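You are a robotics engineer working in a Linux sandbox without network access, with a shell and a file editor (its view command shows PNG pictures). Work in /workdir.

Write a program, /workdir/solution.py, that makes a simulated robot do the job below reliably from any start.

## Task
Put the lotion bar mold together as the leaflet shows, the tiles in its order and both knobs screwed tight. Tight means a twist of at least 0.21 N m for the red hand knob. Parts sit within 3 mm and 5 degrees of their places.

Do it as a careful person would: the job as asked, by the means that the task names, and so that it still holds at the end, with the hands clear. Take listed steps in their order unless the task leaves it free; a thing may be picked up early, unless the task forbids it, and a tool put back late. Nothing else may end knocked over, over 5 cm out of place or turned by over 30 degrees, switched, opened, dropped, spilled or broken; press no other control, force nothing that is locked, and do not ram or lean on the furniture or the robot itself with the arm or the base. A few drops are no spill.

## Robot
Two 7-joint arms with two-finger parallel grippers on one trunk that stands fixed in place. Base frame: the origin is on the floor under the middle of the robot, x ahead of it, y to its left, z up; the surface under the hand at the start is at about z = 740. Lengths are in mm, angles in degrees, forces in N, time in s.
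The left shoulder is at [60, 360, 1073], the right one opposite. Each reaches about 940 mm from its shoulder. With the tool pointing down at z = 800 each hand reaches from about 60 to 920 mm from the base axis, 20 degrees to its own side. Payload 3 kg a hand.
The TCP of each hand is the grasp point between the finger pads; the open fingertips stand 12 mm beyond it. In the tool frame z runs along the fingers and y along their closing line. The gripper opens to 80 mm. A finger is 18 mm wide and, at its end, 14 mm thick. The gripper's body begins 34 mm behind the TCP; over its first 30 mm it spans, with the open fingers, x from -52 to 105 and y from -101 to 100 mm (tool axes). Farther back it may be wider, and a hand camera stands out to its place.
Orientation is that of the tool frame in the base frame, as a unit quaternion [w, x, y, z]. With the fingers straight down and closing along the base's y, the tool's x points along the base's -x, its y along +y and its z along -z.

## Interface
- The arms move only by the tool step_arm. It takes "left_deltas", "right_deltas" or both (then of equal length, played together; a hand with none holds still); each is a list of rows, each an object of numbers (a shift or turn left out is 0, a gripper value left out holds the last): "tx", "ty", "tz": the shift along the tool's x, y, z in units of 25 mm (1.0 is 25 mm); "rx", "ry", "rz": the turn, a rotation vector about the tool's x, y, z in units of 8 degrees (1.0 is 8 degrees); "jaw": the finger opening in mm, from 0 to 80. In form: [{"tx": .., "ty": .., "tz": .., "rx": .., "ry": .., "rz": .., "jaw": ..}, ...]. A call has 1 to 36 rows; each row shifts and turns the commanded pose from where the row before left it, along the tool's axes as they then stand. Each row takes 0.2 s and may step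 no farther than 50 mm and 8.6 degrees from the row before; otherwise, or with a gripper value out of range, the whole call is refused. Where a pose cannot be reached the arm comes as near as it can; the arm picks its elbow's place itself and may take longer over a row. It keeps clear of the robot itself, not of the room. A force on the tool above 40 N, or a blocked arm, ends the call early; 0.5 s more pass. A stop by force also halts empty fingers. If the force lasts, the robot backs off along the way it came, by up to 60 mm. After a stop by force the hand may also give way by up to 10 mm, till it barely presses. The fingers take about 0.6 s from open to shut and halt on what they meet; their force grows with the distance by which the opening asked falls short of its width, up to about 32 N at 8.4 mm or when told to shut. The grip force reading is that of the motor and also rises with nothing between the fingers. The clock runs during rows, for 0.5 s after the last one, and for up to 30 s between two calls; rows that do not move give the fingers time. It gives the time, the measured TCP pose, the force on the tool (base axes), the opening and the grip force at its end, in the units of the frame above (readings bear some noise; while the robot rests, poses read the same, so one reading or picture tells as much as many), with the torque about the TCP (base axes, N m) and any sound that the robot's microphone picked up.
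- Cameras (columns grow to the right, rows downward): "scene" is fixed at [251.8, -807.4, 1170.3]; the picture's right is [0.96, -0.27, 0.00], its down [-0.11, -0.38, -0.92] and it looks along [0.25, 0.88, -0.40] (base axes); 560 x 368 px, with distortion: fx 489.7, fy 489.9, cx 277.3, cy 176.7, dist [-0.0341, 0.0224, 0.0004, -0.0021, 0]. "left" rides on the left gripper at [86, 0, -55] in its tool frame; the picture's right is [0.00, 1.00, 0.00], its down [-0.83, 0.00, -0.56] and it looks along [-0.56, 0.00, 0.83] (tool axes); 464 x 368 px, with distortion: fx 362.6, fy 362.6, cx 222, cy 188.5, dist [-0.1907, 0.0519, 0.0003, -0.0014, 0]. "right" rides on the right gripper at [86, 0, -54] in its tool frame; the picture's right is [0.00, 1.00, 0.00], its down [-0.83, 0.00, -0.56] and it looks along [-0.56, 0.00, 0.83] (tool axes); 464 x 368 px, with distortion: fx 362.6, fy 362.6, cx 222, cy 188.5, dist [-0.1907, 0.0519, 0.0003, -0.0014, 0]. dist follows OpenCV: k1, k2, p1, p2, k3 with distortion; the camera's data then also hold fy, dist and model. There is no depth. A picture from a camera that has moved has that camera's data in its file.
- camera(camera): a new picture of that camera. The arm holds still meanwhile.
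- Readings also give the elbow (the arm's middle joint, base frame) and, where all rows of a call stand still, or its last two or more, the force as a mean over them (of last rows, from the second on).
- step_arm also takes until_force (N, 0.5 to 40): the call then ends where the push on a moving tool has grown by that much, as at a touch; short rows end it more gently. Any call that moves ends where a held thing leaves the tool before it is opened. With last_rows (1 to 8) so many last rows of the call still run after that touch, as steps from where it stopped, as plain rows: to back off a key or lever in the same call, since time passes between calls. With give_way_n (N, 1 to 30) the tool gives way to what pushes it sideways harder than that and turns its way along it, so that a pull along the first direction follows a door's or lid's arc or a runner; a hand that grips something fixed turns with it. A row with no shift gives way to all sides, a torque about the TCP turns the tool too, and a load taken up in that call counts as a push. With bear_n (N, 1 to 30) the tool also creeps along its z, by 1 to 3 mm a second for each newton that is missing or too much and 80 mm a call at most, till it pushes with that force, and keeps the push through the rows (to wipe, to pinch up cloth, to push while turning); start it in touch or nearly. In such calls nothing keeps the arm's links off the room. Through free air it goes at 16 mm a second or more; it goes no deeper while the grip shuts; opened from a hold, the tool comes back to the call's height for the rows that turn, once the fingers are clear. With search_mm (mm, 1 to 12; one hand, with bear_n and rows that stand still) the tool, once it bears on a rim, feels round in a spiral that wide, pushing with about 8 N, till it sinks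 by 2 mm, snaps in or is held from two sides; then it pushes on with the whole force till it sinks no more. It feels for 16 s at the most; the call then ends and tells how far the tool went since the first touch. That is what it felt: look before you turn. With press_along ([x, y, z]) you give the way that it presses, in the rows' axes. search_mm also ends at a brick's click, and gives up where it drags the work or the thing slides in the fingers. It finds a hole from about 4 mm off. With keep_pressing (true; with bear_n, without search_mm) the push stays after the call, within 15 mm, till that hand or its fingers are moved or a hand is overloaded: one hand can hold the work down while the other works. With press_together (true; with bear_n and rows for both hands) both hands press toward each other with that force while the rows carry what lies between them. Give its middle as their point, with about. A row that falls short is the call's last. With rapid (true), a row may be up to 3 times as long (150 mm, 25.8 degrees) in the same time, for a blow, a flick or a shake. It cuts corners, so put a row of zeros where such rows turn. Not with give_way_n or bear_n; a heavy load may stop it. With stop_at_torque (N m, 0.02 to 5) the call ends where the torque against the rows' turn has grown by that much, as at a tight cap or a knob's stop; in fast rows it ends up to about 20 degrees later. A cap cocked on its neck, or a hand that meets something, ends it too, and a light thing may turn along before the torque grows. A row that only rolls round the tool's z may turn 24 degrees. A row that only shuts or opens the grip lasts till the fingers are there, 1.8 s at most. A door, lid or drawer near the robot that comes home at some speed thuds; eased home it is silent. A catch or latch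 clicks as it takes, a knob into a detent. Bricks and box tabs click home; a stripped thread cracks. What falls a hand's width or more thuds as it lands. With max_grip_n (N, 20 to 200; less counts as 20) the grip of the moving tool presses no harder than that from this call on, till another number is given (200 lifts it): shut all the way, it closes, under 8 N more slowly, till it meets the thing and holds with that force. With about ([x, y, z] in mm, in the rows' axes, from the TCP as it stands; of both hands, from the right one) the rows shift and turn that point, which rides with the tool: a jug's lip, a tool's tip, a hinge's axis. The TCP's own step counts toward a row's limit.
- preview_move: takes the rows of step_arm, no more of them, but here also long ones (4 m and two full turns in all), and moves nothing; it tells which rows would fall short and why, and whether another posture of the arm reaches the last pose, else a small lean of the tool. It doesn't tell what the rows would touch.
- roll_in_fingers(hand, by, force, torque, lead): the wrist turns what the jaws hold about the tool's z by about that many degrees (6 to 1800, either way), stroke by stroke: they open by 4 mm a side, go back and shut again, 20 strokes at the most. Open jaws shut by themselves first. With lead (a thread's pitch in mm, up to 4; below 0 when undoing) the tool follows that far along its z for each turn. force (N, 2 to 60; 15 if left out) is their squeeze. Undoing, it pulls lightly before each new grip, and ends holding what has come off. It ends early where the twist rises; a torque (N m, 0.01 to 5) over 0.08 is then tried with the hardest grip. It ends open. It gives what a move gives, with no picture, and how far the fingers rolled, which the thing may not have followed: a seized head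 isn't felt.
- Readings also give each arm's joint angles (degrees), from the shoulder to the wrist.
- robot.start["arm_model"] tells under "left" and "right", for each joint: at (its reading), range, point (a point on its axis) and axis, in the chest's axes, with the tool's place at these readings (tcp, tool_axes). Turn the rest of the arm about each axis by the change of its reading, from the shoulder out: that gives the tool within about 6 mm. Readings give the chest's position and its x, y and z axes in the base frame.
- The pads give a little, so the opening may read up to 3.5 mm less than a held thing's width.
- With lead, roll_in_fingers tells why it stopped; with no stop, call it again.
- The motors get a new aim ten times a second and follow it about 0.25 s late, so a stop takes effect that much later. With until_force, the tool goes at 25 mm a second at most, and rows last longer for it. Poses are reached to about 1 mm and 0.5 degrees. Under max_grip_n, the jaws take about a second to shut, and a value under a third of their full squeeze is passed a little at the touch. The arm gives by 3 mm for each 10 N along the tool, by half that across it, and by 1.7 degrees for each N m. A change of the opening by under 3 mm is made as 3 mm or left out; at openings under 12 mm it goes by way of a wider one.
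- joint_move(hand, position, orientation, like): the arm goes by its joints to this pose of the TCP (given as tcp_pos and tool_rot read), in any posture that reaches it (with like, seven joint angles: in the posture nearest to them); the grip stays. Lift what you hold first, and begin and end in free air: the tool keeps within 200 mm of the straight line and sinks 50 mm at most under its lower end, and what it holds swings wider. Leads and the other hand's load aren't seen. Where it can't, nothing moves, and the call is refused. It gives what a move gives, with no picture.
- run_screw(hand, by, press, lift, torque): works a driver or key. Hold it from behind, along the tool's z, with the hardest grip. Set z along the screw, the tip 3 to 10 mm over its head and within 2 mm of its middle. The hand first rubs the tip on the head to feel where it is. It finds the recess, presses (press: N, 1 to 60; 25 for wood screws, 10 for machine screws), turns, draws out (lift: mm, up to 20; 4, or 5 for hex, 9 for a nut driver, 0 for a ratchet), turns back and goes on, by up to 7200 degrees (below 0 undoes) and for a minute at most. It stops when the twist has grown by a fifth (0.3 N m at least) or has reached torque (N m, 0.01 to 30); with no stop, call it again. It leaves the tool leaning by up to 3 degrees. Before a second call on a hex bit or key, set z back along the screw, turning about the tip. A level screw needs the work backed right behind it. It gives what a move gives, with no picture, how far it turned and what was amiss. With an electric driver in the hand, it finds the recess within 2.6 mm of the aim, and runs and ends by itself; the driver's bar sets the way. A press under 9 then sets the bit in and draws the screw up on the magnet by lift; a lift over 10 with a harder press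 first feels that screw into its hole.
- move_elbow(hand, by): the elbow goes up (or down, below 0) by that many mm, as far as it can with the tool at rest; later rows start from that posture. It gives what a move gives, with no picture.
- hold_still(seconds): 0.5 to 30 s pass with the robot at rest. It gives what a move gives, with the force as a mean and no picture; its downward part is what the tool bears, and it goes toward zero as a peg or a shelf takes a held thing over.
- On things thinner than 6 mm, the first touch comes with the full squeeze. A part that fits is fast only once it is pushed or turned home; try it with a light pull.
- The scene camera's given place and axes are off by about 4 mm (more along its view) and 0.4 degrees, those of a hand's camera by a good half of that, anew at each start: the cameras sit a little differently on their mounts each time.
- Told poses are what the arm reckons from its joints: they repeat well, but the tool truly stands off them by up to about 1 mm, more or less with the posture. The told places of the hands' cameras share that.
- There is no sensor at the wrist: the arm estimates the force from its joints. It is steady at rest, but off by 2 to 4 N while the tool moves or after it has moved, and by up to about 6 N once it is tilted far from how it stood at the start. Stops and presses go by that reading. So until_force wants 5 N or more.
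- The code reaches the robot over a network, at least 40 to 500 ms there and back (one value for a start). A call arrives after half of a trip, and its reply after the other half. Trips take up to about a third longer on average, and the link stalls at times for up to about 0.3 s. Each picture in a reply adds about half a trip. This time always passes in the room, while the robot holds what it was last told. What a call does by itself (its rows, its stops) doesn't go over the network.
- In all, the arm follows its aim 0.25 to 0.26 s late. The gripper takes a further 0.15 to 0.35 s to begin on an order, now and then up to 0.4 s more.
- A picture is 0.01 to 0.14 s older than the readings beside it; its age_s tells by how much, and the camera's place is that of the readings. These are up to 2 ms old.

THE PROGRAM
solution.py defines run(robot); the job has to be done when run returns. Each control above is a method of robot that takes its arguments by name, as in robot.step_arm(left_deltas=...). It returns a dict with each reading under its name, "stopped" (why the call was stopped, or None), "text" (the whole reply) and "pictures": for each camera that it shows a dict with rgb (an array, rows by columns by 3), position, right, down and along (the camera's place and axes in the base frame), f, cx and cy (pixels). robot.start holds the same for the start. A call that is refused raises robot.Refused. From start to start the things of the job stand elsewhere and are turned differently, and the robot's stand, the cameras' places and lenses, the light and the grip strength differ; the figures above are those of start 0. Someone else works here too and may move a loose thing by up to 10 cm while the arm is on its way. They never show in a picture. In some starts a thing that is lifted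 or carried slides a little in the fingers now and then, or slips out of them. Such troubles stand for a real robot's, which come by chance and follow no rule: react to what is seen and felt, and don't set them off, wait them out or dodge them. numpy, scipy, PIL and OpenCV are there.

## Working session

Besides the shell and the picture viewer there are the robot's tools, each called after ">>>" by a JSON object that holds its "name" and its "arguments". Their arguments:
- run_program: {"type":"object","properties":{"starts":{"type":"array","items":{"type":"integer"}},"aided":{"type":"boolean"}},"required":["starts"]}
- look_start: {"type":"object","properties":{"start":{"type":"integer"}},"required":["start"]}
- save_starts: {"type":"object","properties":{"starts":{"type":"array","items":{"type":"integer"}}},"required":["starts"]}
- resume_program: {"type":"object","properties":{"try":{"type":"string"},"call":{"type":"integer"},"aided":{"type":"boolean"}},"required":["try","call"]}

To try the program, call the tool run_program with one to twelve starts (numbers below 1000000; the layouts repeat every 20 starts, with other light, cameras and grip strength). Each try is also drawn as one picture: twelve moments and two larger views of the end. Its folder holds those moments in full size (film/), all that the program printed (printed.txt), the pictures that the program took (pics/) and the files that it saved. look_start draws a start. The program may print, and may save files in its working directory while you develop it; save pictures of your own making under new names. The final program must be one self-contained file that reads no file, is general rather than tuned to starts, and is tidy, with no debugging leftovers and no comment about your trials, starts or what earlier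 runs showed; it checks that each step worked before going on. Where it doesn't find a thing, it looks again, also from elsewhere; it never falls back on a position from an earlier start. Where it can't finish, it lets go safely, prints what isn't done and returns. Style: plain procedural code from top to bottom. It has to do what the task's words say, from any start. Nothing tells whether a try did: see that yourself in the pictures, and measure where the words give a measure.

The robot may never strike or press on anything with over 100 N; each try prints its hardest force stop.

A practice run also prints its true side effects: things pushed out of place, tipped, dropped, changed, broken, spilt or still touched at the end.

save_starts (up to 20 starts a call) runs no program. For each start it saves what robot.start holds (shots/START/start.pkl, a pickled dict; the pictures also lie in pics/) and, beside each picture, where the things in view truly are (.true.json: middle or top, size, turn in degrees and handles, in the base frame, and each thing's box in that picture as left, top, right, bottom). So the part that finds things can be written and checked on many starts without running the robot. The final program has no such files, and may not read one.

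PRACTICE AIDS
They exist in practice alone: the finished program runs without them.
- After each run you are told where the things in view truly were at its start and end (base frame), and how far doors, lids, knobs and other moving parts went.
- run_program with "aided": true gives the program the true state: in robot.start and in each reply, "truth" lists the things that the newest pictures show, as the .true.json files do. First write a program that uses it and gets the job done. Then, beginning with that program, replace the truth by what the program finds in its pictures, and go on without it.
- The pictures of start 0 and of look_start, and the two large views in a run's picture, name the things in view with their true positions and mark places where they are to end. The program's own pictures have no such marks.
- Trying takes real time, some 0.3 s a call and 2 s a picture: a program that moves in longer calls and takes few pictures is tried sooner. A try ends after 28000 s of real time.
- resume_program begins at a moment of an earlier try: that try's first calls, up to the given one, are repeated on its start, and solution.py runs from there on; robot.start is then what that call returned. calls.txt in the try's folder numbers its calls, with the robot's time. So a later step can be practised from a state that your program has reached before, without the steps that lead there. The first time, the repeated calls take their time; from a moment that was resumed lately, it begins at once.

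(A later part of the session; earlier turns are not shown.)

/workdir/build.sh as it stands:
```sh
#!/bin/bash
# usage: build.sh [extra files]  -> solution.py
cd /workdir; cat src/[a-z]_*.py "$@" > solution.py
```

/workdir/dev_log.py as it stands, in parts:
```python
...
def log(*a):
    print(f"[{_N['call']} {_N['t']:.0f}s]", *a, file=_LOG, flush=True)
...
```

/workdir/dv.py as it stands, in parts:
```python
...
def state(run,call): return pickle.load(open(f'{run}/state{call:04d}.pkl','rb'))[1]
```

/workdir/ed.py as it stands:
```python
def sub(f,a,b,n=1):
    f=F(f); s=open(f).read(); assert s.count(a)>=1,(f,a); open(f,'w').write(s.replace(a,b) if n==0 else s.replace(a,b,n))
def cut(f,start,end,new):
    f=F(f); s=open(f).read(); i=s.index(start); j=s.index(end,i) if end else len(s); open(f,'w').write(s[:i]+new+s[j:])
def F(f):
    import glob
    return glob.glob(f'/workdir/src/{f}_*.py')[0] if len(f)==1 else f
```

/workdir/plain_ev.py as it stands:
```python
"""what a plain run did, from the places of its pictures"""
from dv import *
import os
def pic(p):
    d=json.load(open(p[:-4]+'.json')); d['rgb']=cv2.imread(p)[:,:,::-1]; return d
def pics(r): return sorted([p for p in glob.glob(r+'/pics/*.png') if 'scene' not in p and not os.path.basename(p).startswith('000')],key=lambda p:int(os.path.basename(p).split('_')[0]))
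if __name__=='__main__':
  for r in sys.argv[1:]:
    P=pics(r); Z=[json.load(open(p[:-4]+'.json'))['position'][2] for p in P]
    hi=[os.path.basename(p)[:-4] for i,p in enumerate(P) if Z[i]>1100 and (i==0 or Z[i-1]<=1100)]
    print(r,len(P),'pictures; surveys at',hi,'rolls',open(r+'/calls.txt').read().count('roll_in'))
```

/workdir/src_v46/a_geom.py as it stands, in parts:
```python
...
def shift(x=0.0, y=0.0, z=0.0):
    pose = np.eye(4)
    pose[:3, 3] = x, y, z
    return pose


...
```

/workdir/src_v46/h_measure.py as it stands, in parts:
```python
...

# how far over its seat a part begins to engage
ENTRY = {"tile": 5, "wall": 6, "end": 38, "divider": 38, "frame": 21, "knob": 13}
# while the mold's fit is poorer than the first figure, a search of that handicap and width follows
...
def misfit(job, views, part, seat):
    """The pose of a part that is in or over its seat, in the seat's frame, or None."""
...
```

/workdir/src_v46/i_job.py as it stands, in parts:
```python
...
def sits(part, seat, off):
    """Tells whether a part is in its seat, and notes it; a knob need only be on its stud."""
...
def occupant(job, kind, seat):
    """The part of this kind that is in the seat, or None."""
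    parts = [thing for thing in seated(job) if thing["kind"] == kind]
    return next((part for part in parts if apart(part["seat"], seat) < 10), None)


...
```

View /workdir/tmp/a.png

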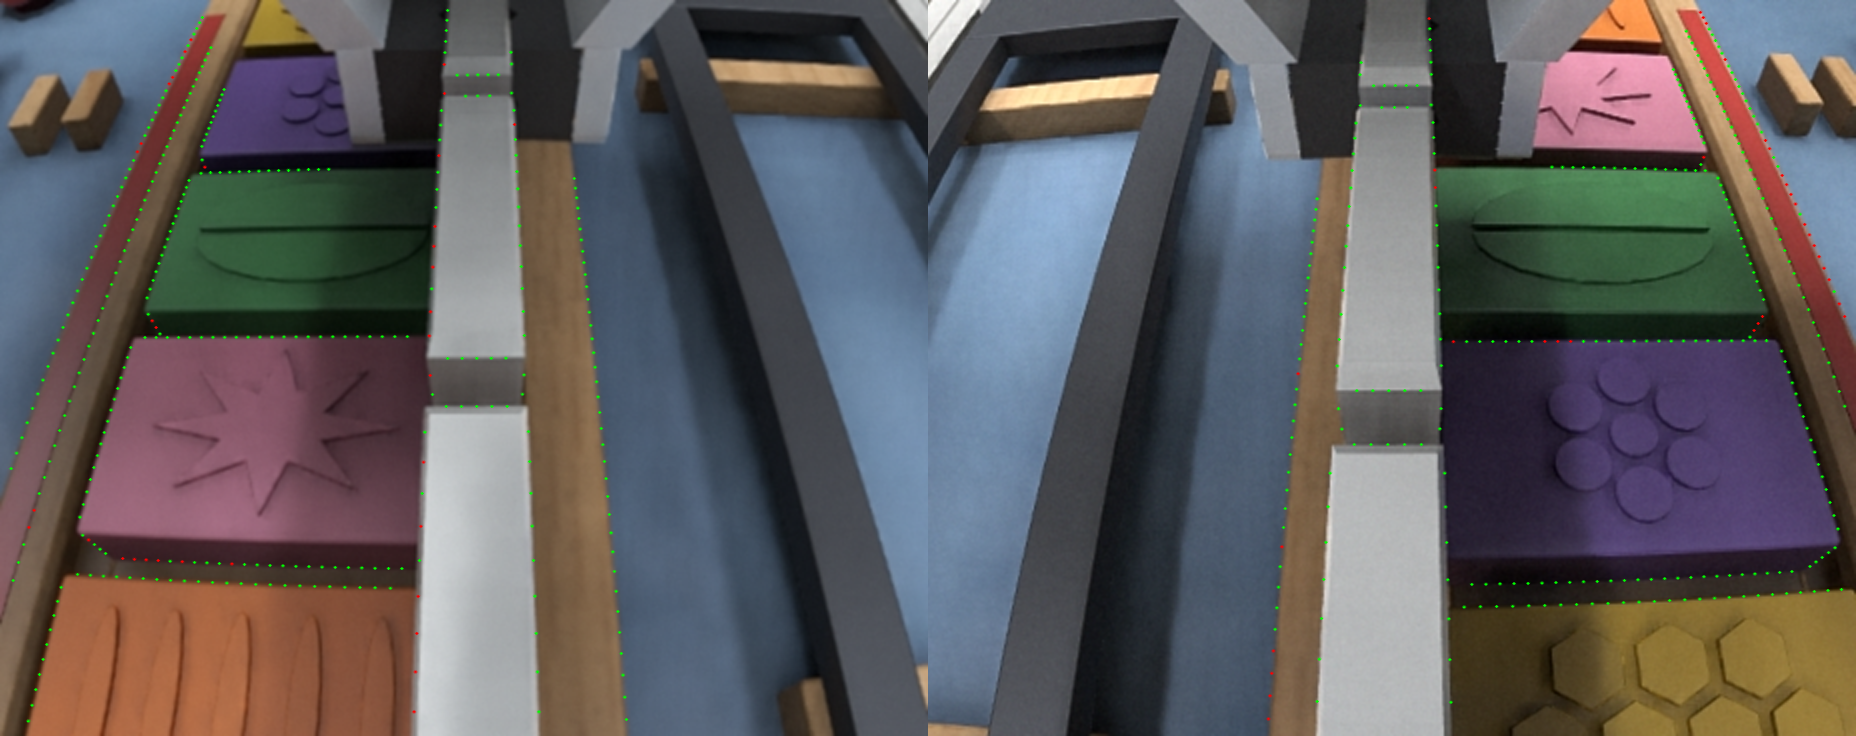

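```bash
cd /workdir && python - <<'E'
from ed import *
sub('h','''# how far over its seat a part begins to engage
ENTRY = {"tile": 5, "wall": 6,''','''# how far over its seat a part begins to engage; a wall passes close by the tiles' ends
ENTRY = {"tile": 5, "wall": 18,''')
E
./build.sh && python lint.py | tail -2 | cut -c1-80 && cat > t_misfit.py <<'E'
from t_plain import *
import re
# seated walls must still be seen as seated with the wider search
n=0
for r in sorted(glob.glob('runs/042_start*')):
    last=[]
    for l in open(r+'/log.txt'):
        m=re.search(r' look (\d+)',l)
        if m: last=(last+[int(m[1])])[-2:]
        m=re.match(r'\[(\d+) .*SITS pale wall .*?> <\[([^\]]*)\].*-> True',l)
        if m:
            c=min(int(p[-8:-4]) for p in glob.glob(r+'/state*') if int(p[-8:-4])>=int(m[1])); job=state(r,c)
            w=occupant(job,'wall',shift(*np.array(m[2].split(),float))); seat=shift(*np.array(m[2].split(),float))
            off=misfit(job,[vv(r,i) for i in last],w,seat); n+=1
            print(None if off is None else (off[:3,3].round(1).tolist(),sits(w,seat,off)),end=' ')
print(n)
E
python t_misfit.py; ./build.sh dev_log.py
```

```text
no docstring: ['shift', 'inverse', 'apply', 'rotation_vector', 'flat_pose', 'len
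1937 lines
([1.0, 0.2, 1.0], np.True_) ([0.4, 0.3, 0.4], np.True_) ([-0.4, 0.1, 0.7], np.True_) ([-0.4, -0.4, 0.0], np.True_) ([-0.8, 0.1, 0.5], np.True_) ([-0.4, -0.2, 0.2], np.True_) ([-0.5, 0.1, 0.2], np.True_) ([-0.4, -0.3, 0.1], np.True_) ([-0.5, 0.3, 0.4], np.True_) ([-0.5, -0.1, 0.5], np.True_) ([-0.8, 0.0, 0.5], np.True_) ([-0.3, -0.1, 0.3], np.True_) ([-1.2, -0.3, 1.0], np.True_) ([-1.0, -0.2, 0.8], np.True_) ([-0.0, 0.4, 0.3], np.True_) ([0.2, 0.1, -0.3], np.True_) ([-0.7, -0.1, 0.6], np.True_) ([-0.5, -0.1, 0.2], np.True_) ([-1.4, -0.0, 0.8], np.True_) ([-0.5, -0.2, -0.2], np.True_) ([-0.6, -0.0, 0.5], np.True_) ([-0.3, 0.3, 0.3], np.True_) ([-0.4, 0.3, 0.3], np.True_) ([0.1, 0.1, 0.4], np.True_) ([-0.2, 0.2, 0.2], np.True_) 25
```

>>> {"name": "run_program", "arguments": {"starts": [116,117,118,119,120,121,122,123,124,125,126,131]}}

```text
start 116: the program ran to its end; ended at 1541 s after 619 calls; force stops 0; side effects: none; picture: runs/047_start116/film.png
truly, at the start (base frame, mm): mold base middle [561.0, 40.0, 790.0], turned -90.0 degrees; honeycomb tile middle [564.0, 250.0, 756.0], turned -126.0 degrees; flower tile middle [628.0, 328.0, 756.0], turned -171.0 degrees; leaf tile middle [651.0, 250.0, 756.0], turned -90.0 degrees; star tile middle [501.0, 389.0, 752.0], turned -9.0 degrees; stripe tile middle [619.0, 412.0, 746.0], turned -89.0 degrees; long mold wall middle [423.0, 40.0, 772.0], turned -90.0 degrees; long mold wall middle [469.0, 40.0, 772.0], turned -90.0 degrees; mold end middle [671.0, -205.0, 769.0], turned 0.0 degrees; mold divider middle [628.0, -205.0, 769.0], turned 0.0 degrees; mold divider middle [585.0, -205.0, 769.0], turned 0.0 degrees; mold divider middle [542.0, -205.0, 769.0], turned 0.0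 degrees; mold divider middle [499.0, -205.0, 769.0], turned 0.0 degrees; mold end middle [456.0, -205.0, 769.0], turned 0.0 degrees; clamp frame middle [675.0, 40.0, 766.0], turned -90.0 degrees; red hand knob middle [498.0, 240.0, 760.0], turned 86.0 degrees
truly, at the end (base frame, mm): mold base middle [558.0, 39.0, 790.0], turned -91.0 degrees; honeycomb tile middle [559.0, 119.0, 776.0], turned -90.0 degrees; flower tile middle [559.0, 80.0, 776.0], turned 89.0 degrees; leaf tile middle [559.0, 39.0, 776.0], turned -91.0 degrees; star tile middle [558.0, -1.0, 776.0], turned -91.0 degrees; stripe tile middle [558.0, -41.0, 776.0], turned -91.0 degrees; long mold wall middle [527.0, 40.0, 786.0], turned -91.0 degrees; long mold wall middle [591.0, 39.0, 786.0], turned -91.0 degrees; mold end middle [558.0, -63.0, 789.0], turned -91.0 degrees; mold divider middle [558.0, -20.0, 789.0], turned -91.0 degrees; mold divider middle [559.0, 59.0, 789.0], turned -91.0 degrees; mold divider middle [559.0, 99.0, 789.0], turned -91.0 degrees; mold divider middle [559.0, 19.0, 789.0], turned -91.0 degrees; mold end middle [560.0, 142.0, 789.0], turned -91.0 degrees; clamp frame middle [559.0, 39.0, 812.0], turned -91.0 degrees; red hand knob middle [557.0, -94.0, 826.0], turned 13.0 degrees
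The mold is put together and both knobs are tight.

start 117: the program ran to its end; ended at 1410 s after 550 calls; force stops 0; side effects: none; picture: runs/047_start117/film.png
truly, at the start (base frame, mm): mold base middle [611.0, -10.0, 790.0], turned -90.0 degrees; honeycomb tile middle [611.0, 195.0, 756.0], turned -49.0 degrees; flower tile middle [492.0, 377.0, 746.0], turned 71.0 degrees; leaf tile middle [748.0, 182.0, 756.0], turned 157.0 degrees; star tile middle [686.0, 342.0, 752.0], turned 180.0 degrees; stripe tile middle [588.0, 358.0, 746.0], turned 80.0 degrees; long mold wall middle [473.0, -10.0, 772.0], turned -90.0 degrees; long mold wall middle [519.0, -10.0, 772.0], turned -90.0 degrees; mold end middle [721.0, -255.0, 769.0], turned 0.0 degrees; mold divider middle [678.0, -255.0, 769.0], turned 0.0 degrees; mold divider middle [635.0, -255.0, 769.0], turned 0.0 degrees; mold divider middle [592.0, -255.0, 769.0], turned 0.0 degrees; mold divider middle [549.0, -255.0, 769.0], turned 0.0 degrees; mold end middle [506.0, -255.0, 769.0], turned 0.0 degrees; clamp frame middle [725.0, -10.0, 766.0], turned -90.0 degrees; red hand knob middle [527.0, 184.0, 760.0], turned -80.0 degrees
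truly, at the end (base frame, mm): mold base middle [608.0, -10.0, 790.0], turned -91.0 degrees; honeycomb tile middle [610.0, 70.0, 776.0], turned -91.0 degrees; flower tile middle [609.0, 30.0, 776.0], turned 89.0 degrees; leaf tile middle [609.0, -10.0, 776.0], turned 89.0 degrees; star tile middle [608.0, -50.0, 776.0], turned 89.0 degrees; stripe tile middle [607.0, -89.0, 776.0], turned 89.0 degrees; long mold wall middle [576.0, -9.0, 786.0], turned -91.0 degrees; long mold wall middle [640.0, -10.0, 786.0], turned -91.0 degrees; mold end middle [606.0, -112.0, 789.0], turned -91.0 degrees; mold divider middle [607.0, -70.0, 789.0], turned -91.0 degrees; mold divider middle [609.0, 10.0, 789.0], turned -91.0 degrees; mold divider middle [609.0, 50.0, 789.0], turned -91.0 degrees; mold divider middle [608.0, -30.0, 789.0], turned -91.0 degrees; mold end middle [610.0, 92.0, 789.0], turned -91.0 degrees; clamp frame middle [609.0, -9.0, 812.0], turned -91.0 degrees; red hand knob middle [606.0, -143.0, 826.0], turned -154.0 degrees
The mold is put together and both knobs are tight.

start 118: the program ran to its end; ended at 1486 s after 627 calls; force stops 0; side effects: none; picture: runs/047_start118/film.png
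truly, at the start (base frame, mm): mold base middle [521.0, 14.0, 790.0], turned -91.0 degrees; honeycomb tile middle [541.0, 233.0, 756.0], turned 175.0 degrees; flower tile middle [470.0, 414.0, 746.0], turned -93.0 degrees; leaf tile middle [629.0, 228.0, 756.0], turned 154.0 degrees; star tile middle [444.0, 288.0, 756.0], turned -158.0 degrees; stripe tile middle [525.0, 337.0, 756.0], turned 81.0 degrees; long mold wall middle [383.0, 17.0, 772.0], turned -91.0 degrees; long mold wall middle [429.0, 16.0, 772.0], turned -91.0 degrees; mold end middle [626.0, -233.0, 769.0], turned -1.0 degrees; mold divider middle [583.0, -232.0, 769.0], turned -1.0 degrees; mold divider middle [540.0, -231.0, 769.0], turned -1.0 degrees; mold divider middle [497.0, -230.0, 769.0], turned -1.0 degrees; mold divider middle [454.0, -229.0, 769.0], turned -1.0 degrees; mold end middle [411.0, -228.0, 769.0], turned -1.0 degrees; clamp frame middle [635.0, 12.0, 766.0], turned -91.0 degrees; red hand knob middle [451.0, 226.0, 760.0], turned -91.0 degrees
truly, at the end (base frame, mm): mold base middle [514.0, 12.0, 790.0], turned -92.0 degrees; honeycomb tile middle [517.0, 92.0, 776.0], turned 88.0 degrees; flower tile middle [516.0, 52.0, 776.0], turned -92.0 degrees; leaf tile middle [515.0, 12.0, 776.0], turned 88.0 degrees; star tile middle [513.0, -28.0, 776.0], turned 88.0 degrees; stripe tile middle [512.0, -68.0, 776.0], turned 88.0 degrees; long mold wall middle [483.0, 13.0, 786.0], turned -92.0 degrees; long mold wall middle [547.0, 11.0, 786.0], turned -92.0 degrees; mold end middle [511.0, -90.0, 789.0], turned -92.0 degrees; mold divider middle [513.0, -48.0, 789.0], turned -92.0 degrees; mold divider middle [516.0, 32.0, 789.0], turned -92.0 degrees; mold divider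 middle [517.0, 72.0, 789.0], turned -92.0 degrees; mold divider middle [514.0, -8.0, 789.0], turned -92.0 degrees; mold end middle [519.0, 114.0, 789.0], turned -92.0 degrees; clamp frame middle [514.0, 12.0, 812.0], turned -92.0 degrees; red hand knob middle [510.0, -120.0, 826.0], turned -157.0 degrees
The mold is put together and both knobs are tight.

start 119: the program ran to its end; ended at 1763 s after 798 calls; force stops 0; side effects: none; picture: runs/047_start119/film.png
truly, at the start (base frame, mm): mold base middle [569.0, -42.0, 790.0], turned -91.0 degrees; honeycomb tile middle [566.0, 198.0, 756.0], turned 138.0 degrees; flower tile middle [679.0, 360.0, 746.0], turned 1.0 degrees; leaf tile middle [652.0, 144.0, 756.0], turned 179.0 degrees; star tile middle [560.0, 273.0, 756.0], turned -11.0 degrees; stripe tile middle [503.0, 365.0, 746.0], turned 86.0 degrees; long mold wall middle [431.0, -40.0, 772.0], turned -91.0 degrees; long mold wall middle [477.0, -40.0, 772.0], turned -91.0 degrees; mold end middle [676.0, -288.0, 769.0], turned -1.0 degrees; mold divider middle [633.0, -287.0, 769.0], turned -1.0 degrees; mold divider middle [590.0, -287.0, 769.0], turned -1.0 degrees; mold divider middle [547.0, -286.0, 769.0], turned -1.0 degrees; mold divider middle [504.0, -286.0, 769.0], turned -1.0 degrees; mold end middle [461.0, -285.0, 769.0], turned -1.0 degrees; clamp frame middle [683.0, -43.0, 766.0], turned -91.0 degrees; red hand knob middle [496.0, 169.0, 760.0], turned -91.0 degrees
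truly, at the end (base frame, mm): mold base middle [564.0, -43.0, 790.0], turned -91.0 degrees; honeycomb tile middle [566.0, 37.0, 776.0], turned 89.0 degrees; flower tile middle [565.0, -3.0, 776.0], turned -91.0 degrees; leaf tile middle [564.0, -43.0, 776.0], turned 89.0 degrees; star tile middle [564.0, -83.0, 776.0], turned -91.0 degrees; stripe tile middle [563.0, -123.0, 776.0], turned 89.0 degrees; long mold wall middle [532.0, -42.0, 786.0], turned -91.0 degrees; long mold wall middle [596.0, -44.0, 786.0], turned -91.0 degrees; mold end middle [562.0, -145.0, 789.0], turned -91.0 degrees; mold divider middle [563.0, -103.0, 789.0], turned -91.0 degrees; mold divider middle [565.0, -23.0, 789.0], turned -91.0 degrees; mold divider middle [565.0, 17.0, 789.0], turned -91.0 degrees; mold divider middle [564.0, -63.0, 789.0], turned -91.0 degrees; mold end middle [566.0, 59.0, 789.0], turned -91.0 degrees; clamp frame middle [565.0, -43.0, 812.0], turned -91.0 degrees; red hand knob middle [567.0, 90.0, 826.0], turned -107.0 degrees
The mold is put together and both knobs are tight.

start 120: the program ran to its end; ended at 1372 s after 564 calls; force stops 0; side effects: none; picture: runs/047_start120/film.png
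truly, at the start (base frame, mm): mold base middle [511.0, -60.0, 790.0], turned -90.0 degrees; honeycomb tile middle [510.0, 135.0, 756.0], turned -55.0 degrees; flower tile middle [526.0, 323.0, 746.0], turned 97.0 degrees; leaf tile middle [626.0, 127.0, 756.0], turned -95.0 degrees; star tile middle [447.0, 291.0, 752.0], turned 144.0 degrees; stripe tile middle [614.0, 329.0, 746.0], turned -102.0 degrees; long mold wall middle [373.0, -60.0, 772.0], turned -90.0 degrees; long mold wall middle [419.0, -60.0, 772.0], turned -90.0 degrees; mold end middle [621.0, -305.0, 769.0], turned 0.0 degrees; mold divider middle [578.0, -305.0, 769.0], turned 0.0 degrees; mold divider middle [535.0, -305.0, 769.0], turned 0.0 degrees; mold divider middle [492.0, -305.0, 769.0], turned 0.0 degrees; mold divider middle [449.0, -305.0, 769.0], turned 0.0 degrees; mold end middle [406.0, -305.0, 769.0], turned 0.0 degrees; clamp frame middle [625.0, -60.0, 766.0], turned -90.0 degrees; red hand knob middle [436.0, 150.0, 760.0], turned -90.0 degrees
truly, at the end (base frame, mm): mold base middle [506.0, -61.0, 790.0], turned -91.0 degrees; honeycomb tile middle [506.0, 19.0, 776.0], turned -90.0 degrees; flower tile middle [506.0, -21.0, 776.0], turned 90.0 degrees; leaf tile middle [506.0, -61.0, 776.0], turned -91.0 degrees; star tile middle [506.0, -101.0, 776.0], turned 90.0 degrees; stripe tile middle [505.0, -141.0, 776.0], turned -91.0 degrees; long mold wall middle [474.0, -61.0, 786.0], turned -91.0 degrees; long mold wall middle [538.0, -61.0, 786.0], turned -90.0 degrees; mold end middle [505.0, -163.0, 789.0], turned -91.0 degrees; mold divider middle [506.0, -121.0, 789.0], turned -91.0 degrees; mold divider middle [506.0, -41.0, 789.0], turned -91.0 degrees;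 mold divider middle [507.0, -1.0, 789.0], turned -91.0 degrees; mold divider middle [506.0, -81.0, 789.0], turned -91.0 degrees; mold end middle [507.0, 41.0, 789.0], turned -90.0 degrees; clamp frame middle [507.0, -61.0, 812.0], turned -91.0 degrees; red hand knob middle [505.0, -194.0, 826.0], turned -154.0 degrees
The mold is put together and both knobs are tight.

start 121: the program ran to its end; ended at 1546 s after 615 calls; force stops 0; side effects: none; picture: runs/047_start121/film.png
truly, at the start (base frame, mm): mold base middle [661.0, 140.0, 790.0], turned -90.0 degrees; honeycomb tile middle [651.0, 350.0, 756.0], turned -90.0 degrees; flower tile middle [531.0, 527.0, 746.0], turned 64.0 degrees; leaf tile middle [763.0, 359.0, 756.0], turned -155.0 degrees; star tile middle [640.0, 535.0, 746.0], turned 103.0 degrees; stripe tile middle [732.0, 483.0, 753.0], turned -15.0 degrees; long mold wall middle [523.0, 140.0, 772.0], turned -90.0 degrees; long mold wall middle [569.0, 140.0, 772.0], turned -90.0 degrees; mold end middle [771.0, -105.0, 769.0], turned 0.0 degrees; mold divider middle [728.0, -105.0, 769.0], turned 0.0 degrees; mold divider middle [685.0, -105.0, 769.0], turned 0.0 degrees; mold divider middle [642.0, -105.0, 769.0], turned 0.0 degrees; mold divider middle [599.0, -105.0, 769.0], turned 0.0 degrees; mold end middle [556.0, -105.0, 769.0], turned 0.0 degrees; clamp frame middle [775.0, 140.0, 766.0], turned -90.0 degrees; red hand knob middle [586.0, 350.0, 760.0], turned -90.0 degrees
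truly, at the end (base frame, mm): mold base middle [656.0, 138.0, 790.0], turned -92.0 degrees; honeycomb tile middle [658.0, 218.0, 776.0], turned -92.0 degrees; flower tile middle [657.0, 178.0, 776.0], turned -92.0 degrees; leaf tile middle [656.0, 138.0, 776.0], turned 88.0 degrees; star tile middle [655.0, 98.0, 776.0], turned 88.0 degrees; stripe tile middle [653.0, 58.0, 776.0], turned -92.0 degrees; long mold wall middle [624.0, 139.0, 786.0], turned -92.0 degrees; long mold wall middle [688.0, 137.0, 786.0], turned -92.0 degrees; mold end middle [652.0, 35.0, 789.0], turned -92.0 degrees; mold divider middle [654.0, 77.0, 789.0], turned -92.0 degrees; mold divider middle [655.0, 117.0, 789.0], turned 88.0 degrees; mold divider middle [658.0, 197.0, 789.0], turned 88.0 degrees; mold divider middle [657.0, 157.0, 789.0], turned 88.0 degrees; mold end middle [659.0, 239.0, 789.0], turned 88.0 degrees; clamp frame middle [656.0, 137.0, 812.0], turned -92.0 degrees; red hand knob middle [651.0, 5.0, 826.0], turned -143.0 degrees
The mold is put together and both knobs are tight.

start 122: the program ran to its end; ended at 1637 s after 604 calls; force stops 0; side effects: none; picture: runs/047_start122/film.png
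truly, at the start (base frame, mm): mold base middle [561.0, 90.0, 790.0], turned -90.0 degrees; honeycomb tile middle [568.0, 282.0, 756.0], turned 6.0 degrees; flower tile middle [594.0, 366.0, 756.0], turned 137.0 degrees; leaf tile middle [695.0, 293.0, 756.0], turned 93.0 degrees; star tile middle [618.0, 471.0, 746.0], turned 120.0 degrees; stripe tile middle [501.0, 365.0, 756.0], turned -18.0 degrees; long mold wall middle [423.0, 90.0, 772.0], turned -90.0 degrees; long mold wall middle [469.0, 90.0, 772.0], turned -90.0 degrees; mold end middle [671.0, -155.0, 769.0], turned 0.0 degrees; mold divider middle [628.0, -155.0, 769.0], turned 0.0 degrees; mold divider middle [585.0, -155.0, 769.0], turned 0.0 degrees; mold divider middle [542.0, -155.0, 769.0], turned 0.0 degrees; mold divider middle [499.0, -155.0, 769.0], turned 0.0 degrees; mold end middle [456.0, -155.0, 769.0], turned 0.0 degrees; clamp frame middle [675.0, 90.0, 766.0], turned -90.0 degrees; red hand knob middle [504.0, 275.0, 760.0], turned -54.0 degrees
truly, at the end (base frame, mm): mold base middle [547.0, 86.0, 790.0], turned -92.0 degrees; honeycomb tile middle [550.0, 166.0, 776.0], turned -92.0 degrees; flower tile middle [549.0, 126.0, 776.0], turned 88.0 degrees; leaf tile middle [548.0, 86.0, 776.0], turned -92.0 degrees; star tile middle [546.0, 46.0, 776.0], turned 88.0 degrees; stripe tile middle [545.0, 6.0, 776.0], turned -92.0 degrees; long mold wall middle [515.0, 87.0, 786.0], turned -92.0 degrees; long mold wall middle [579.0, 85.0, 786.0], turned -92.0 degrees; mold end middle [543.0, -16.0, 789.0], turned -92.0 degrees; mold divider middle [545.0, 26.0, 789.0], turned -92.0 degrees; mold divider middle [548.0, 106.0, 789.0], turned 88.0 degrees; mold divider middle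 [550.0, 146.0, 789.0], turned 88.0 degrees; mold divider middle [547.0, 66.0, 789.0], turned -92.0 degrees; mold end middle [551.0, 188.0, 789.0], turned 88.0 degrees; clamp frame middle [548.0, 86.0, 812.0], turned -92.0 degrees; red hand knob middle [542.0, -47.0, 826.0], turned -124.0 degrees
The mold is put together and both knobs are tight.

start 123: the program ran to its end; ended at 1483 s after 599 calls; force stops 0; side effects: none; picture: runs/047_start123/film.png
truly, at the start (base frame, mm): mold base middle [611.0, 40.0, 790.0], turned -90.0 degrees; honeycomb tile middle [601.0, 250.0, 756.0], turned -90.0 degrees; flower tile middle [766.0, 426.0, 746.0], turned 156.0 degrees; leaf tile middle [748.0, 244.0, 756.0], turned 83.0 degrees; star tile middle [519.0, 346.0, 756.0], turned -169.0 degrees; stripe tile middle [694.0, 314.0, 756.0], turned -32.0 degrees; long mold wall middle [473.0, 40.0, 772.0], turned -90.0 degrees; long mold wall middle [519.0, 40.0, 772.0], turned -90.0 degrees; mold end middle [721.0, -205.0, 769.0], turned 0.0 degrees; mold divider middle [678.0, -205.0, 769.0], turned 0.0 degrees; mold divider middle [635.0, -205.0, 769.0], turned 0.0 degrees; mold divider middle [592.0, -205.0, 769.0], turned 0.0 degrees; mold divider middle [549.0, -205.0, 769.0], turned 0.0 degrees; mold end middle [506.0, -205.0, 769.0], turned 0.0 degrees; clamp frame middle [725.0, 40.0, 766.0], turned -90.0 degrees; red hand knob middle [527.0, 193.0, 760.0], turned 102.0 degrees
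truly, at the end (base frame, mm): mold base middle [607.0, 39.0, 790.0], turned -90.0 degrees; honeycomb tile middle [607.0, 119.0, 776.0], turned -90.0 degrees; flower tile middle [607.0, 79.0, 776.0], turned 90.0 degrees; leaf tile middle [607.0, 39.0, 776.0], turned -90.0 degrees; star tile middle [607.0, -1.0, 776.0], turned 89.0 degrees; stripe tile middle [607.0, -41.0, 776.0], turned -91.0 degrees; long mold wall middle [575.0, 39.0, 786.0], turned -90.0 degrees; long mold wall middle [639.0, 38.0, 786.0], turned -90.0 degrees; mold end middle [606.0, -64.0, 789.0], turned -91.0 degrees; mold divider middle [607.0, -22.0, 789.0], turned -91.0 degrees; mold divider middle [607.0, 58.0, 789.0], turned -90.0 degrees; mold divider middle [608.0, 98.0, 789.0], turned -91.0 degrees; mold divider middle [607.0, 18.0, 789.0], turned -91.0 degrees; mold end middle [608.0, 141.0, 789.0], turned 89.0 degrees; clamp frame middle [608.0, 38.0, 812.0], turned -90.0 degrees; red hand knob middle [606.0, -94.0, 826.0], turned 21.0 degrees
The mold is put together and both knobs are tight.

start 124: the program ran to its end; ended at 1394 s after 602 calls; force stops 0; side effects: none; picture: runs/047_start124/film.png
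truly, at the start (base frame, mm): mold base middle [515.0, 35.0, 790.0], turned -88.0 degrees; honeycomb tile middle [513.0, 247.0, 756.0], turned 40.0 degrees; flower tile middle [616.0, 358.0, 756.0], turned -78.0 degrees; leaf tile middle [621.0, 259.0, 756.0], turned 59.0 degrees; star tile middle [533.0, 387.0, 752.0], turned -10.0 degrees; stripe tile middle [430.0, 312.0, 756.0], turned 167.0 degrees; long mold wall middle [377.0, 31.0, 772.0], turned -88.0 degrees; long mold wall middle [423.0, 32.0, 772.0], turned -88.0 degrees; mold end middle [632.0, -207.0, 769.0], turned 2.0 degrees; mold divider middle [589.0, -208.0, 769.0], turned 2.0 degrees; mold divider middle [546.0, -210.0, 769.0], turned 2.0 degrees; mold divider middle [503.0, -211.0, 769.0], turned 2.0 degrees; mold divider middle [460.0, -212.0, 769.0], turned 2.0 degrees; mold end middle [417.0, -213.0, 769.0], turned 2.0 degrees; clamp frame middle [629.0, 38.0, 766.0], turned -88.0 degrees; red hand knob middle [434.0, 242.0, 760.0], turned -88.0 degrees
truly, at the end (base frame, mm): mold base middle [509.0, 35.0, 790.0], turned -88.0 degrees; honeycomb tile middle [507.0, 115.0, 776.0], turned 91.0 degrees; flower tile middle [508.0, 74.0, 776.0], turned -88.0 degrees; leaf tile middle [509.0, 35.0, 776.0], turned 92.0 degrees; star tile middle [511.0, -6.0, 776.0], turned -88.0 degrees; stripe tile middle [512.0, -45.0, 776.0], turned 92.0 degrees; long mold wall middle [478.0, 34.0, 786.0], turned -89.0 degrees; long mold wall middle [541.0, 35.0, 786.0], turned -89.0 degrees; mold end middle [512.0, -67.0, 789.0], turned -88.0 degrees; mold divider middle [511.0, -26.0, 789.0], turned -88.0 degrees; mold divider middle [508.0, 94.0, 789.0], turned -88.0 degrees; mold divider middle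 [509.0, 54.0, 789.0], turned -88.0 degrees; mold divider middle [510.0, 14.0, 789.0], turned -88.0 degrees; mold end middle [507.0, 136.0, 789.0], turned -88.0 degrees; clamp frame middle [509.0, 35.0, 812.0], turned -88.0 degrees; red hand knob middle [513.0, -98.0, 826.0], turned -152.0 degrees
The mold is put together and both knobs are tight.

start 125: the program ran to its end; ended at 1436 s after 556 calls; force stops 0; side effects: none; picture: runs/047_start125/film.png
truly, at the start (base frame, mm): mold base middle [510.0, 62.0, 790.0], turned -88.0 degrees; honeycomb tile middle [480.0, 282.0, 756.0], turned -11.0 degrees; flower tile middle [614.0, 469.0, 746.0], turned 99.0 degrees; leaf tile middle [635.0, 262.0, 756.0], turned 180.0 degrees; star tile middle [483.0, 452.0, 746.0], turned -139.0 degrees; stripe tile middle [380.0, 346.0, 756.0], turned 70.0 degrees; long mold wall middle [372.0, 58.0, 772.0], turned -88.0 degrees; long mold wall middle [418.0, 59.0, 772.0], turned -88.0 degrees; mold end middle [627.0, -180.0, 769.0], turned 2.0 degrees; mold divider middle [584.0, -181.0, 769.0], turned 2.0 degrees; mold divider middle [541.0, -183.0, 769.0], turned 2.0 degrees; mold divider middle [498.0, -184.0, 769.0], turned 2.0 degrees; mold divider middle [455.0, -185.0, 769.0], turned 2.0 degrees; mold end middle [412.0, -186.0, 769.0], turned 2.0 degrees; clamp frame middle [624.0, 65.0, 766.0], turned -88.0 degrees; red hand knob middle [414.0, 210.0, 760.0], turned -88.0 degrees
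truly, at the end (base frame, mm): mold base middle [504.0, 59.0, 790.0], turned -90.0 degrees; honeycomb tile middle [504.0, 139.0, 776.0], turned -90.0 degrees; flower tile middle [504.0, 99.0, 776.0], turned 90.0 degrees; leaf tile middle [504.0, 59.0, 776.0], turned 90.0 degrees; star tile middle [504.0, 19.0, 776.0], turned 90.0 degrees; stripe tile middle [504.0, -20.0, 776.0], turned 90.0 degrees; long mold wall middle [472.0, 60.0, 786.0], turned -90.0 degrees; long mold wall middle [536.0, 59.0, 786.0], turned -90.0 degrees; mold end middle [503.0, -42.0, 789.0], turned -90.0 degrees; mold divider middle [503.0, 0.0, 789.0], turned -90.0 degrees; mold divider middle [504.0, 79.0, 789.0], turned -90.0 degrees; mold divider middle [504.0, 119.0, 789.0], turned 89.0 degrees; mold divider middle [504.0, 39.0, 789.0], turned -90.0 degrees; mold end middle [505.0, 161.0, 789.0], turned -90.0 degrees; clamp frame middle [505.0, 59.0, 812.0], turned -90.0 degrees; red hand knob middle [503.0, -74.0, 826.0], turned -158.0 degrees
The mold is put together and both knobs are tight.

start 126: the program ran to its end; ended at 1357 s after 580 calls; force stops 0; side effects: none; picture: runs/047_start126/film.png
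truly, at the start (base frame, mm): mold base middle [602.0, -41.0, 790.0], turned 88.0 degrees; honeycomb tile middle [629.0, 183.0, 756.0], turned -114.0 degrees; flower tile middle [667.0, 310.0, 756.0], turned -179.0 degrees; leaf tile middle [705.0, 200.0, 756.0], turned -90.0 degrees; star tile middle [522.0, 313.0, 756.0], turned -73.0 degrees; stripe tile middle [611.0, 303.0, 756.0], turned -166.0 degrees; long mold wall middle [476.0, -9.0, 772.0], turned -90.0 degrees; long mold wall middle [522.0, -9.0, 772.0], turned -90.0 degrees; mold end middle [724.0, -255.0, 769.0], turned 0.0 degrees; mold divider middle [681.0, -255.0, 769.0], turned 0.0 degrees; mold divider middle [638.0, -255.0, 769.0], turned 0.0 degrees; mold divider middle [595.0, -254.0, 769.0], turned 0.0 degrees; mold divider middle [552.0, -254.0, 769.0], turned 0.0 degrees; mold end middle [509.0, -254.0, 769.0], turned 0.0 degrees; clamp frame middle [728.0, -10.0, 766.0], turned -90.0 degrees; red hand knob middle [529.0, 155.0, 760.0], turned 92.0 degrees
truly, at the end (base frame, mm): mold base middle [598.0, -42.0, 790.0], turned 86.0 degrees; honeycomb tile middle [593.0, -122.0, 776.0], turned -94.0 degrees; flower tile middle [596.0, -82.0, 776.0], turned 86.0 degrees; leaf tile middle [598.0, -43.0, 776.0], turned -94.0 degrees; star tile middle [601.0, -3.0, 776.0], turned -94.0 degrees; stripe tile middle [603.0, 37.0, 776.0], turned 86.0 degrees; long mold wall middle [630.0, -44.0, 786.0], turned -94.0 degrees; long mold wall middle [566.0, -40.0, 786.0], turned -94.0 degrees; mold end middle [591.0, -144.0, 789.0], turned -94.0 degrees; mold divider middle [594.0, -102.0, 789.0], turned -94.0 degrees; mold divider middle [599.0, -22.0, 789.0], turned -94.0 degrees; mold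 divider middle [602.0, 18.0, 789.0], turned -94.0 degrees; mold divider middle [597.0, -62.0, 789.0], turned -94.0 degrees; mold end middle [605.0, 59.0, 789.0], turned -94.0 degrees; clamp frame middle [598.0, -43.0, 812.0], turned -94.0 degrees; red hand knob middle [607.0, 90.0, 826.0], turned 63.0 degrees
The mold is put together and both knobs are tight.

start 131: the program ran to its end; ended at 1454 s after 544 calls; force stops 0; side effects: none; picture: runs/047_start131/film.png
truly, at the start (base frame, mm): mold base middle [516.0, -48.0, 790.0], turned -89.0 degrees; honeycomb tile middle [504.0, 161.0, 756.0], turned -89.0 degrees; flower tile middle [559.0, 274.0, 756.0], turned 177.0 degrees; leaf tile middle [636.0, 177.0, 756.0], turned 99.0 degrees; star tile middle [549.0, 354.0, 746.0], turned 90.0 degrees; stripe tile middle [456.0, 263.0, 756.0], turned 48.0 degrees; long mold wall middle [378.0, -50.0, 772.0], turned -89.0 degrees; long mold wall middle [424.0, -49.0, 772.0], turned -89.0 degrees; mold end middle [629.0, -292.0, 769.0], turned 1.0 degrees; mold divider middle [586.0, -293.0, 769.0], turned 1.0 degrees; mold divider middle [543.0, -293.0, 769.0], turned 1.0 degrees; mold divider middle [500.0, -294.0, 769.0], turned 1.0 degrees; mold divider middle [457.0, -294.0, 769.0], turned 1.0 degrees; mold end middle [414.0, -295.0, 769.0], turned 1.0 degrees; clamp frame middle [630.0, -47.0, 766.0], turned -89.0 degrees; red hand knob middle [439.0, 161.0, 760.0], turned -89.0 degrees
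truly, at the end (base frame, mm): mold base middle [512.0, -50.0, 790.0], turned -90.0 degrees; honeycomb tile middle [512.0, 30.0, 776.0], turned -90.0 degrees; star tile middle [512.0, -90.0, 776.0], turned 90.0 degrees; stripe tile middle [512.0, -130.0, 776.0], turned 90.0 degrees; long mold wall middle [480.0, -50.0, 786.0], turned -90.0 degrees; long mold wall middle [544.0, -50.0, 786.0], turned -90.0 degrees; mold end middle [512.0, -152.0, 789.0], turned -90.0 degrees; mold divider middle [512.0, -110.0, 789.0], turned -90.0 degrees; mold divider middle [512.0, -30.0, 789.0], turned -90.0 degrees; mold divider middle [512.0, 10.0, 789.0], turned -90.0 degrees; mold divider middle [512.0, -70.0, 789.0], turned -90.0 degrees; mold end middle [512.0, 52.0, 789.0], turned -90.0 degrees; clamp frame middle [512.0, -49.0, 812.0], turned -90.0 degrees; red hand knob middle [512.0, 83.0, 826.0], turned -110.0 degrees; red hand knob middle [512.0, -183.0, 826.0], turned 105.0 degrees; guest towel middle [696.0, -502.0, 759.0], its own corners [[640.0, -393.0, 743.0], [624.0, -532.0, 759.0], [586.0, -612.0, 747.0], [715.0, -406.0, 790.0]], 33% lying open
The mold is put together and both knobs are tight.
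```

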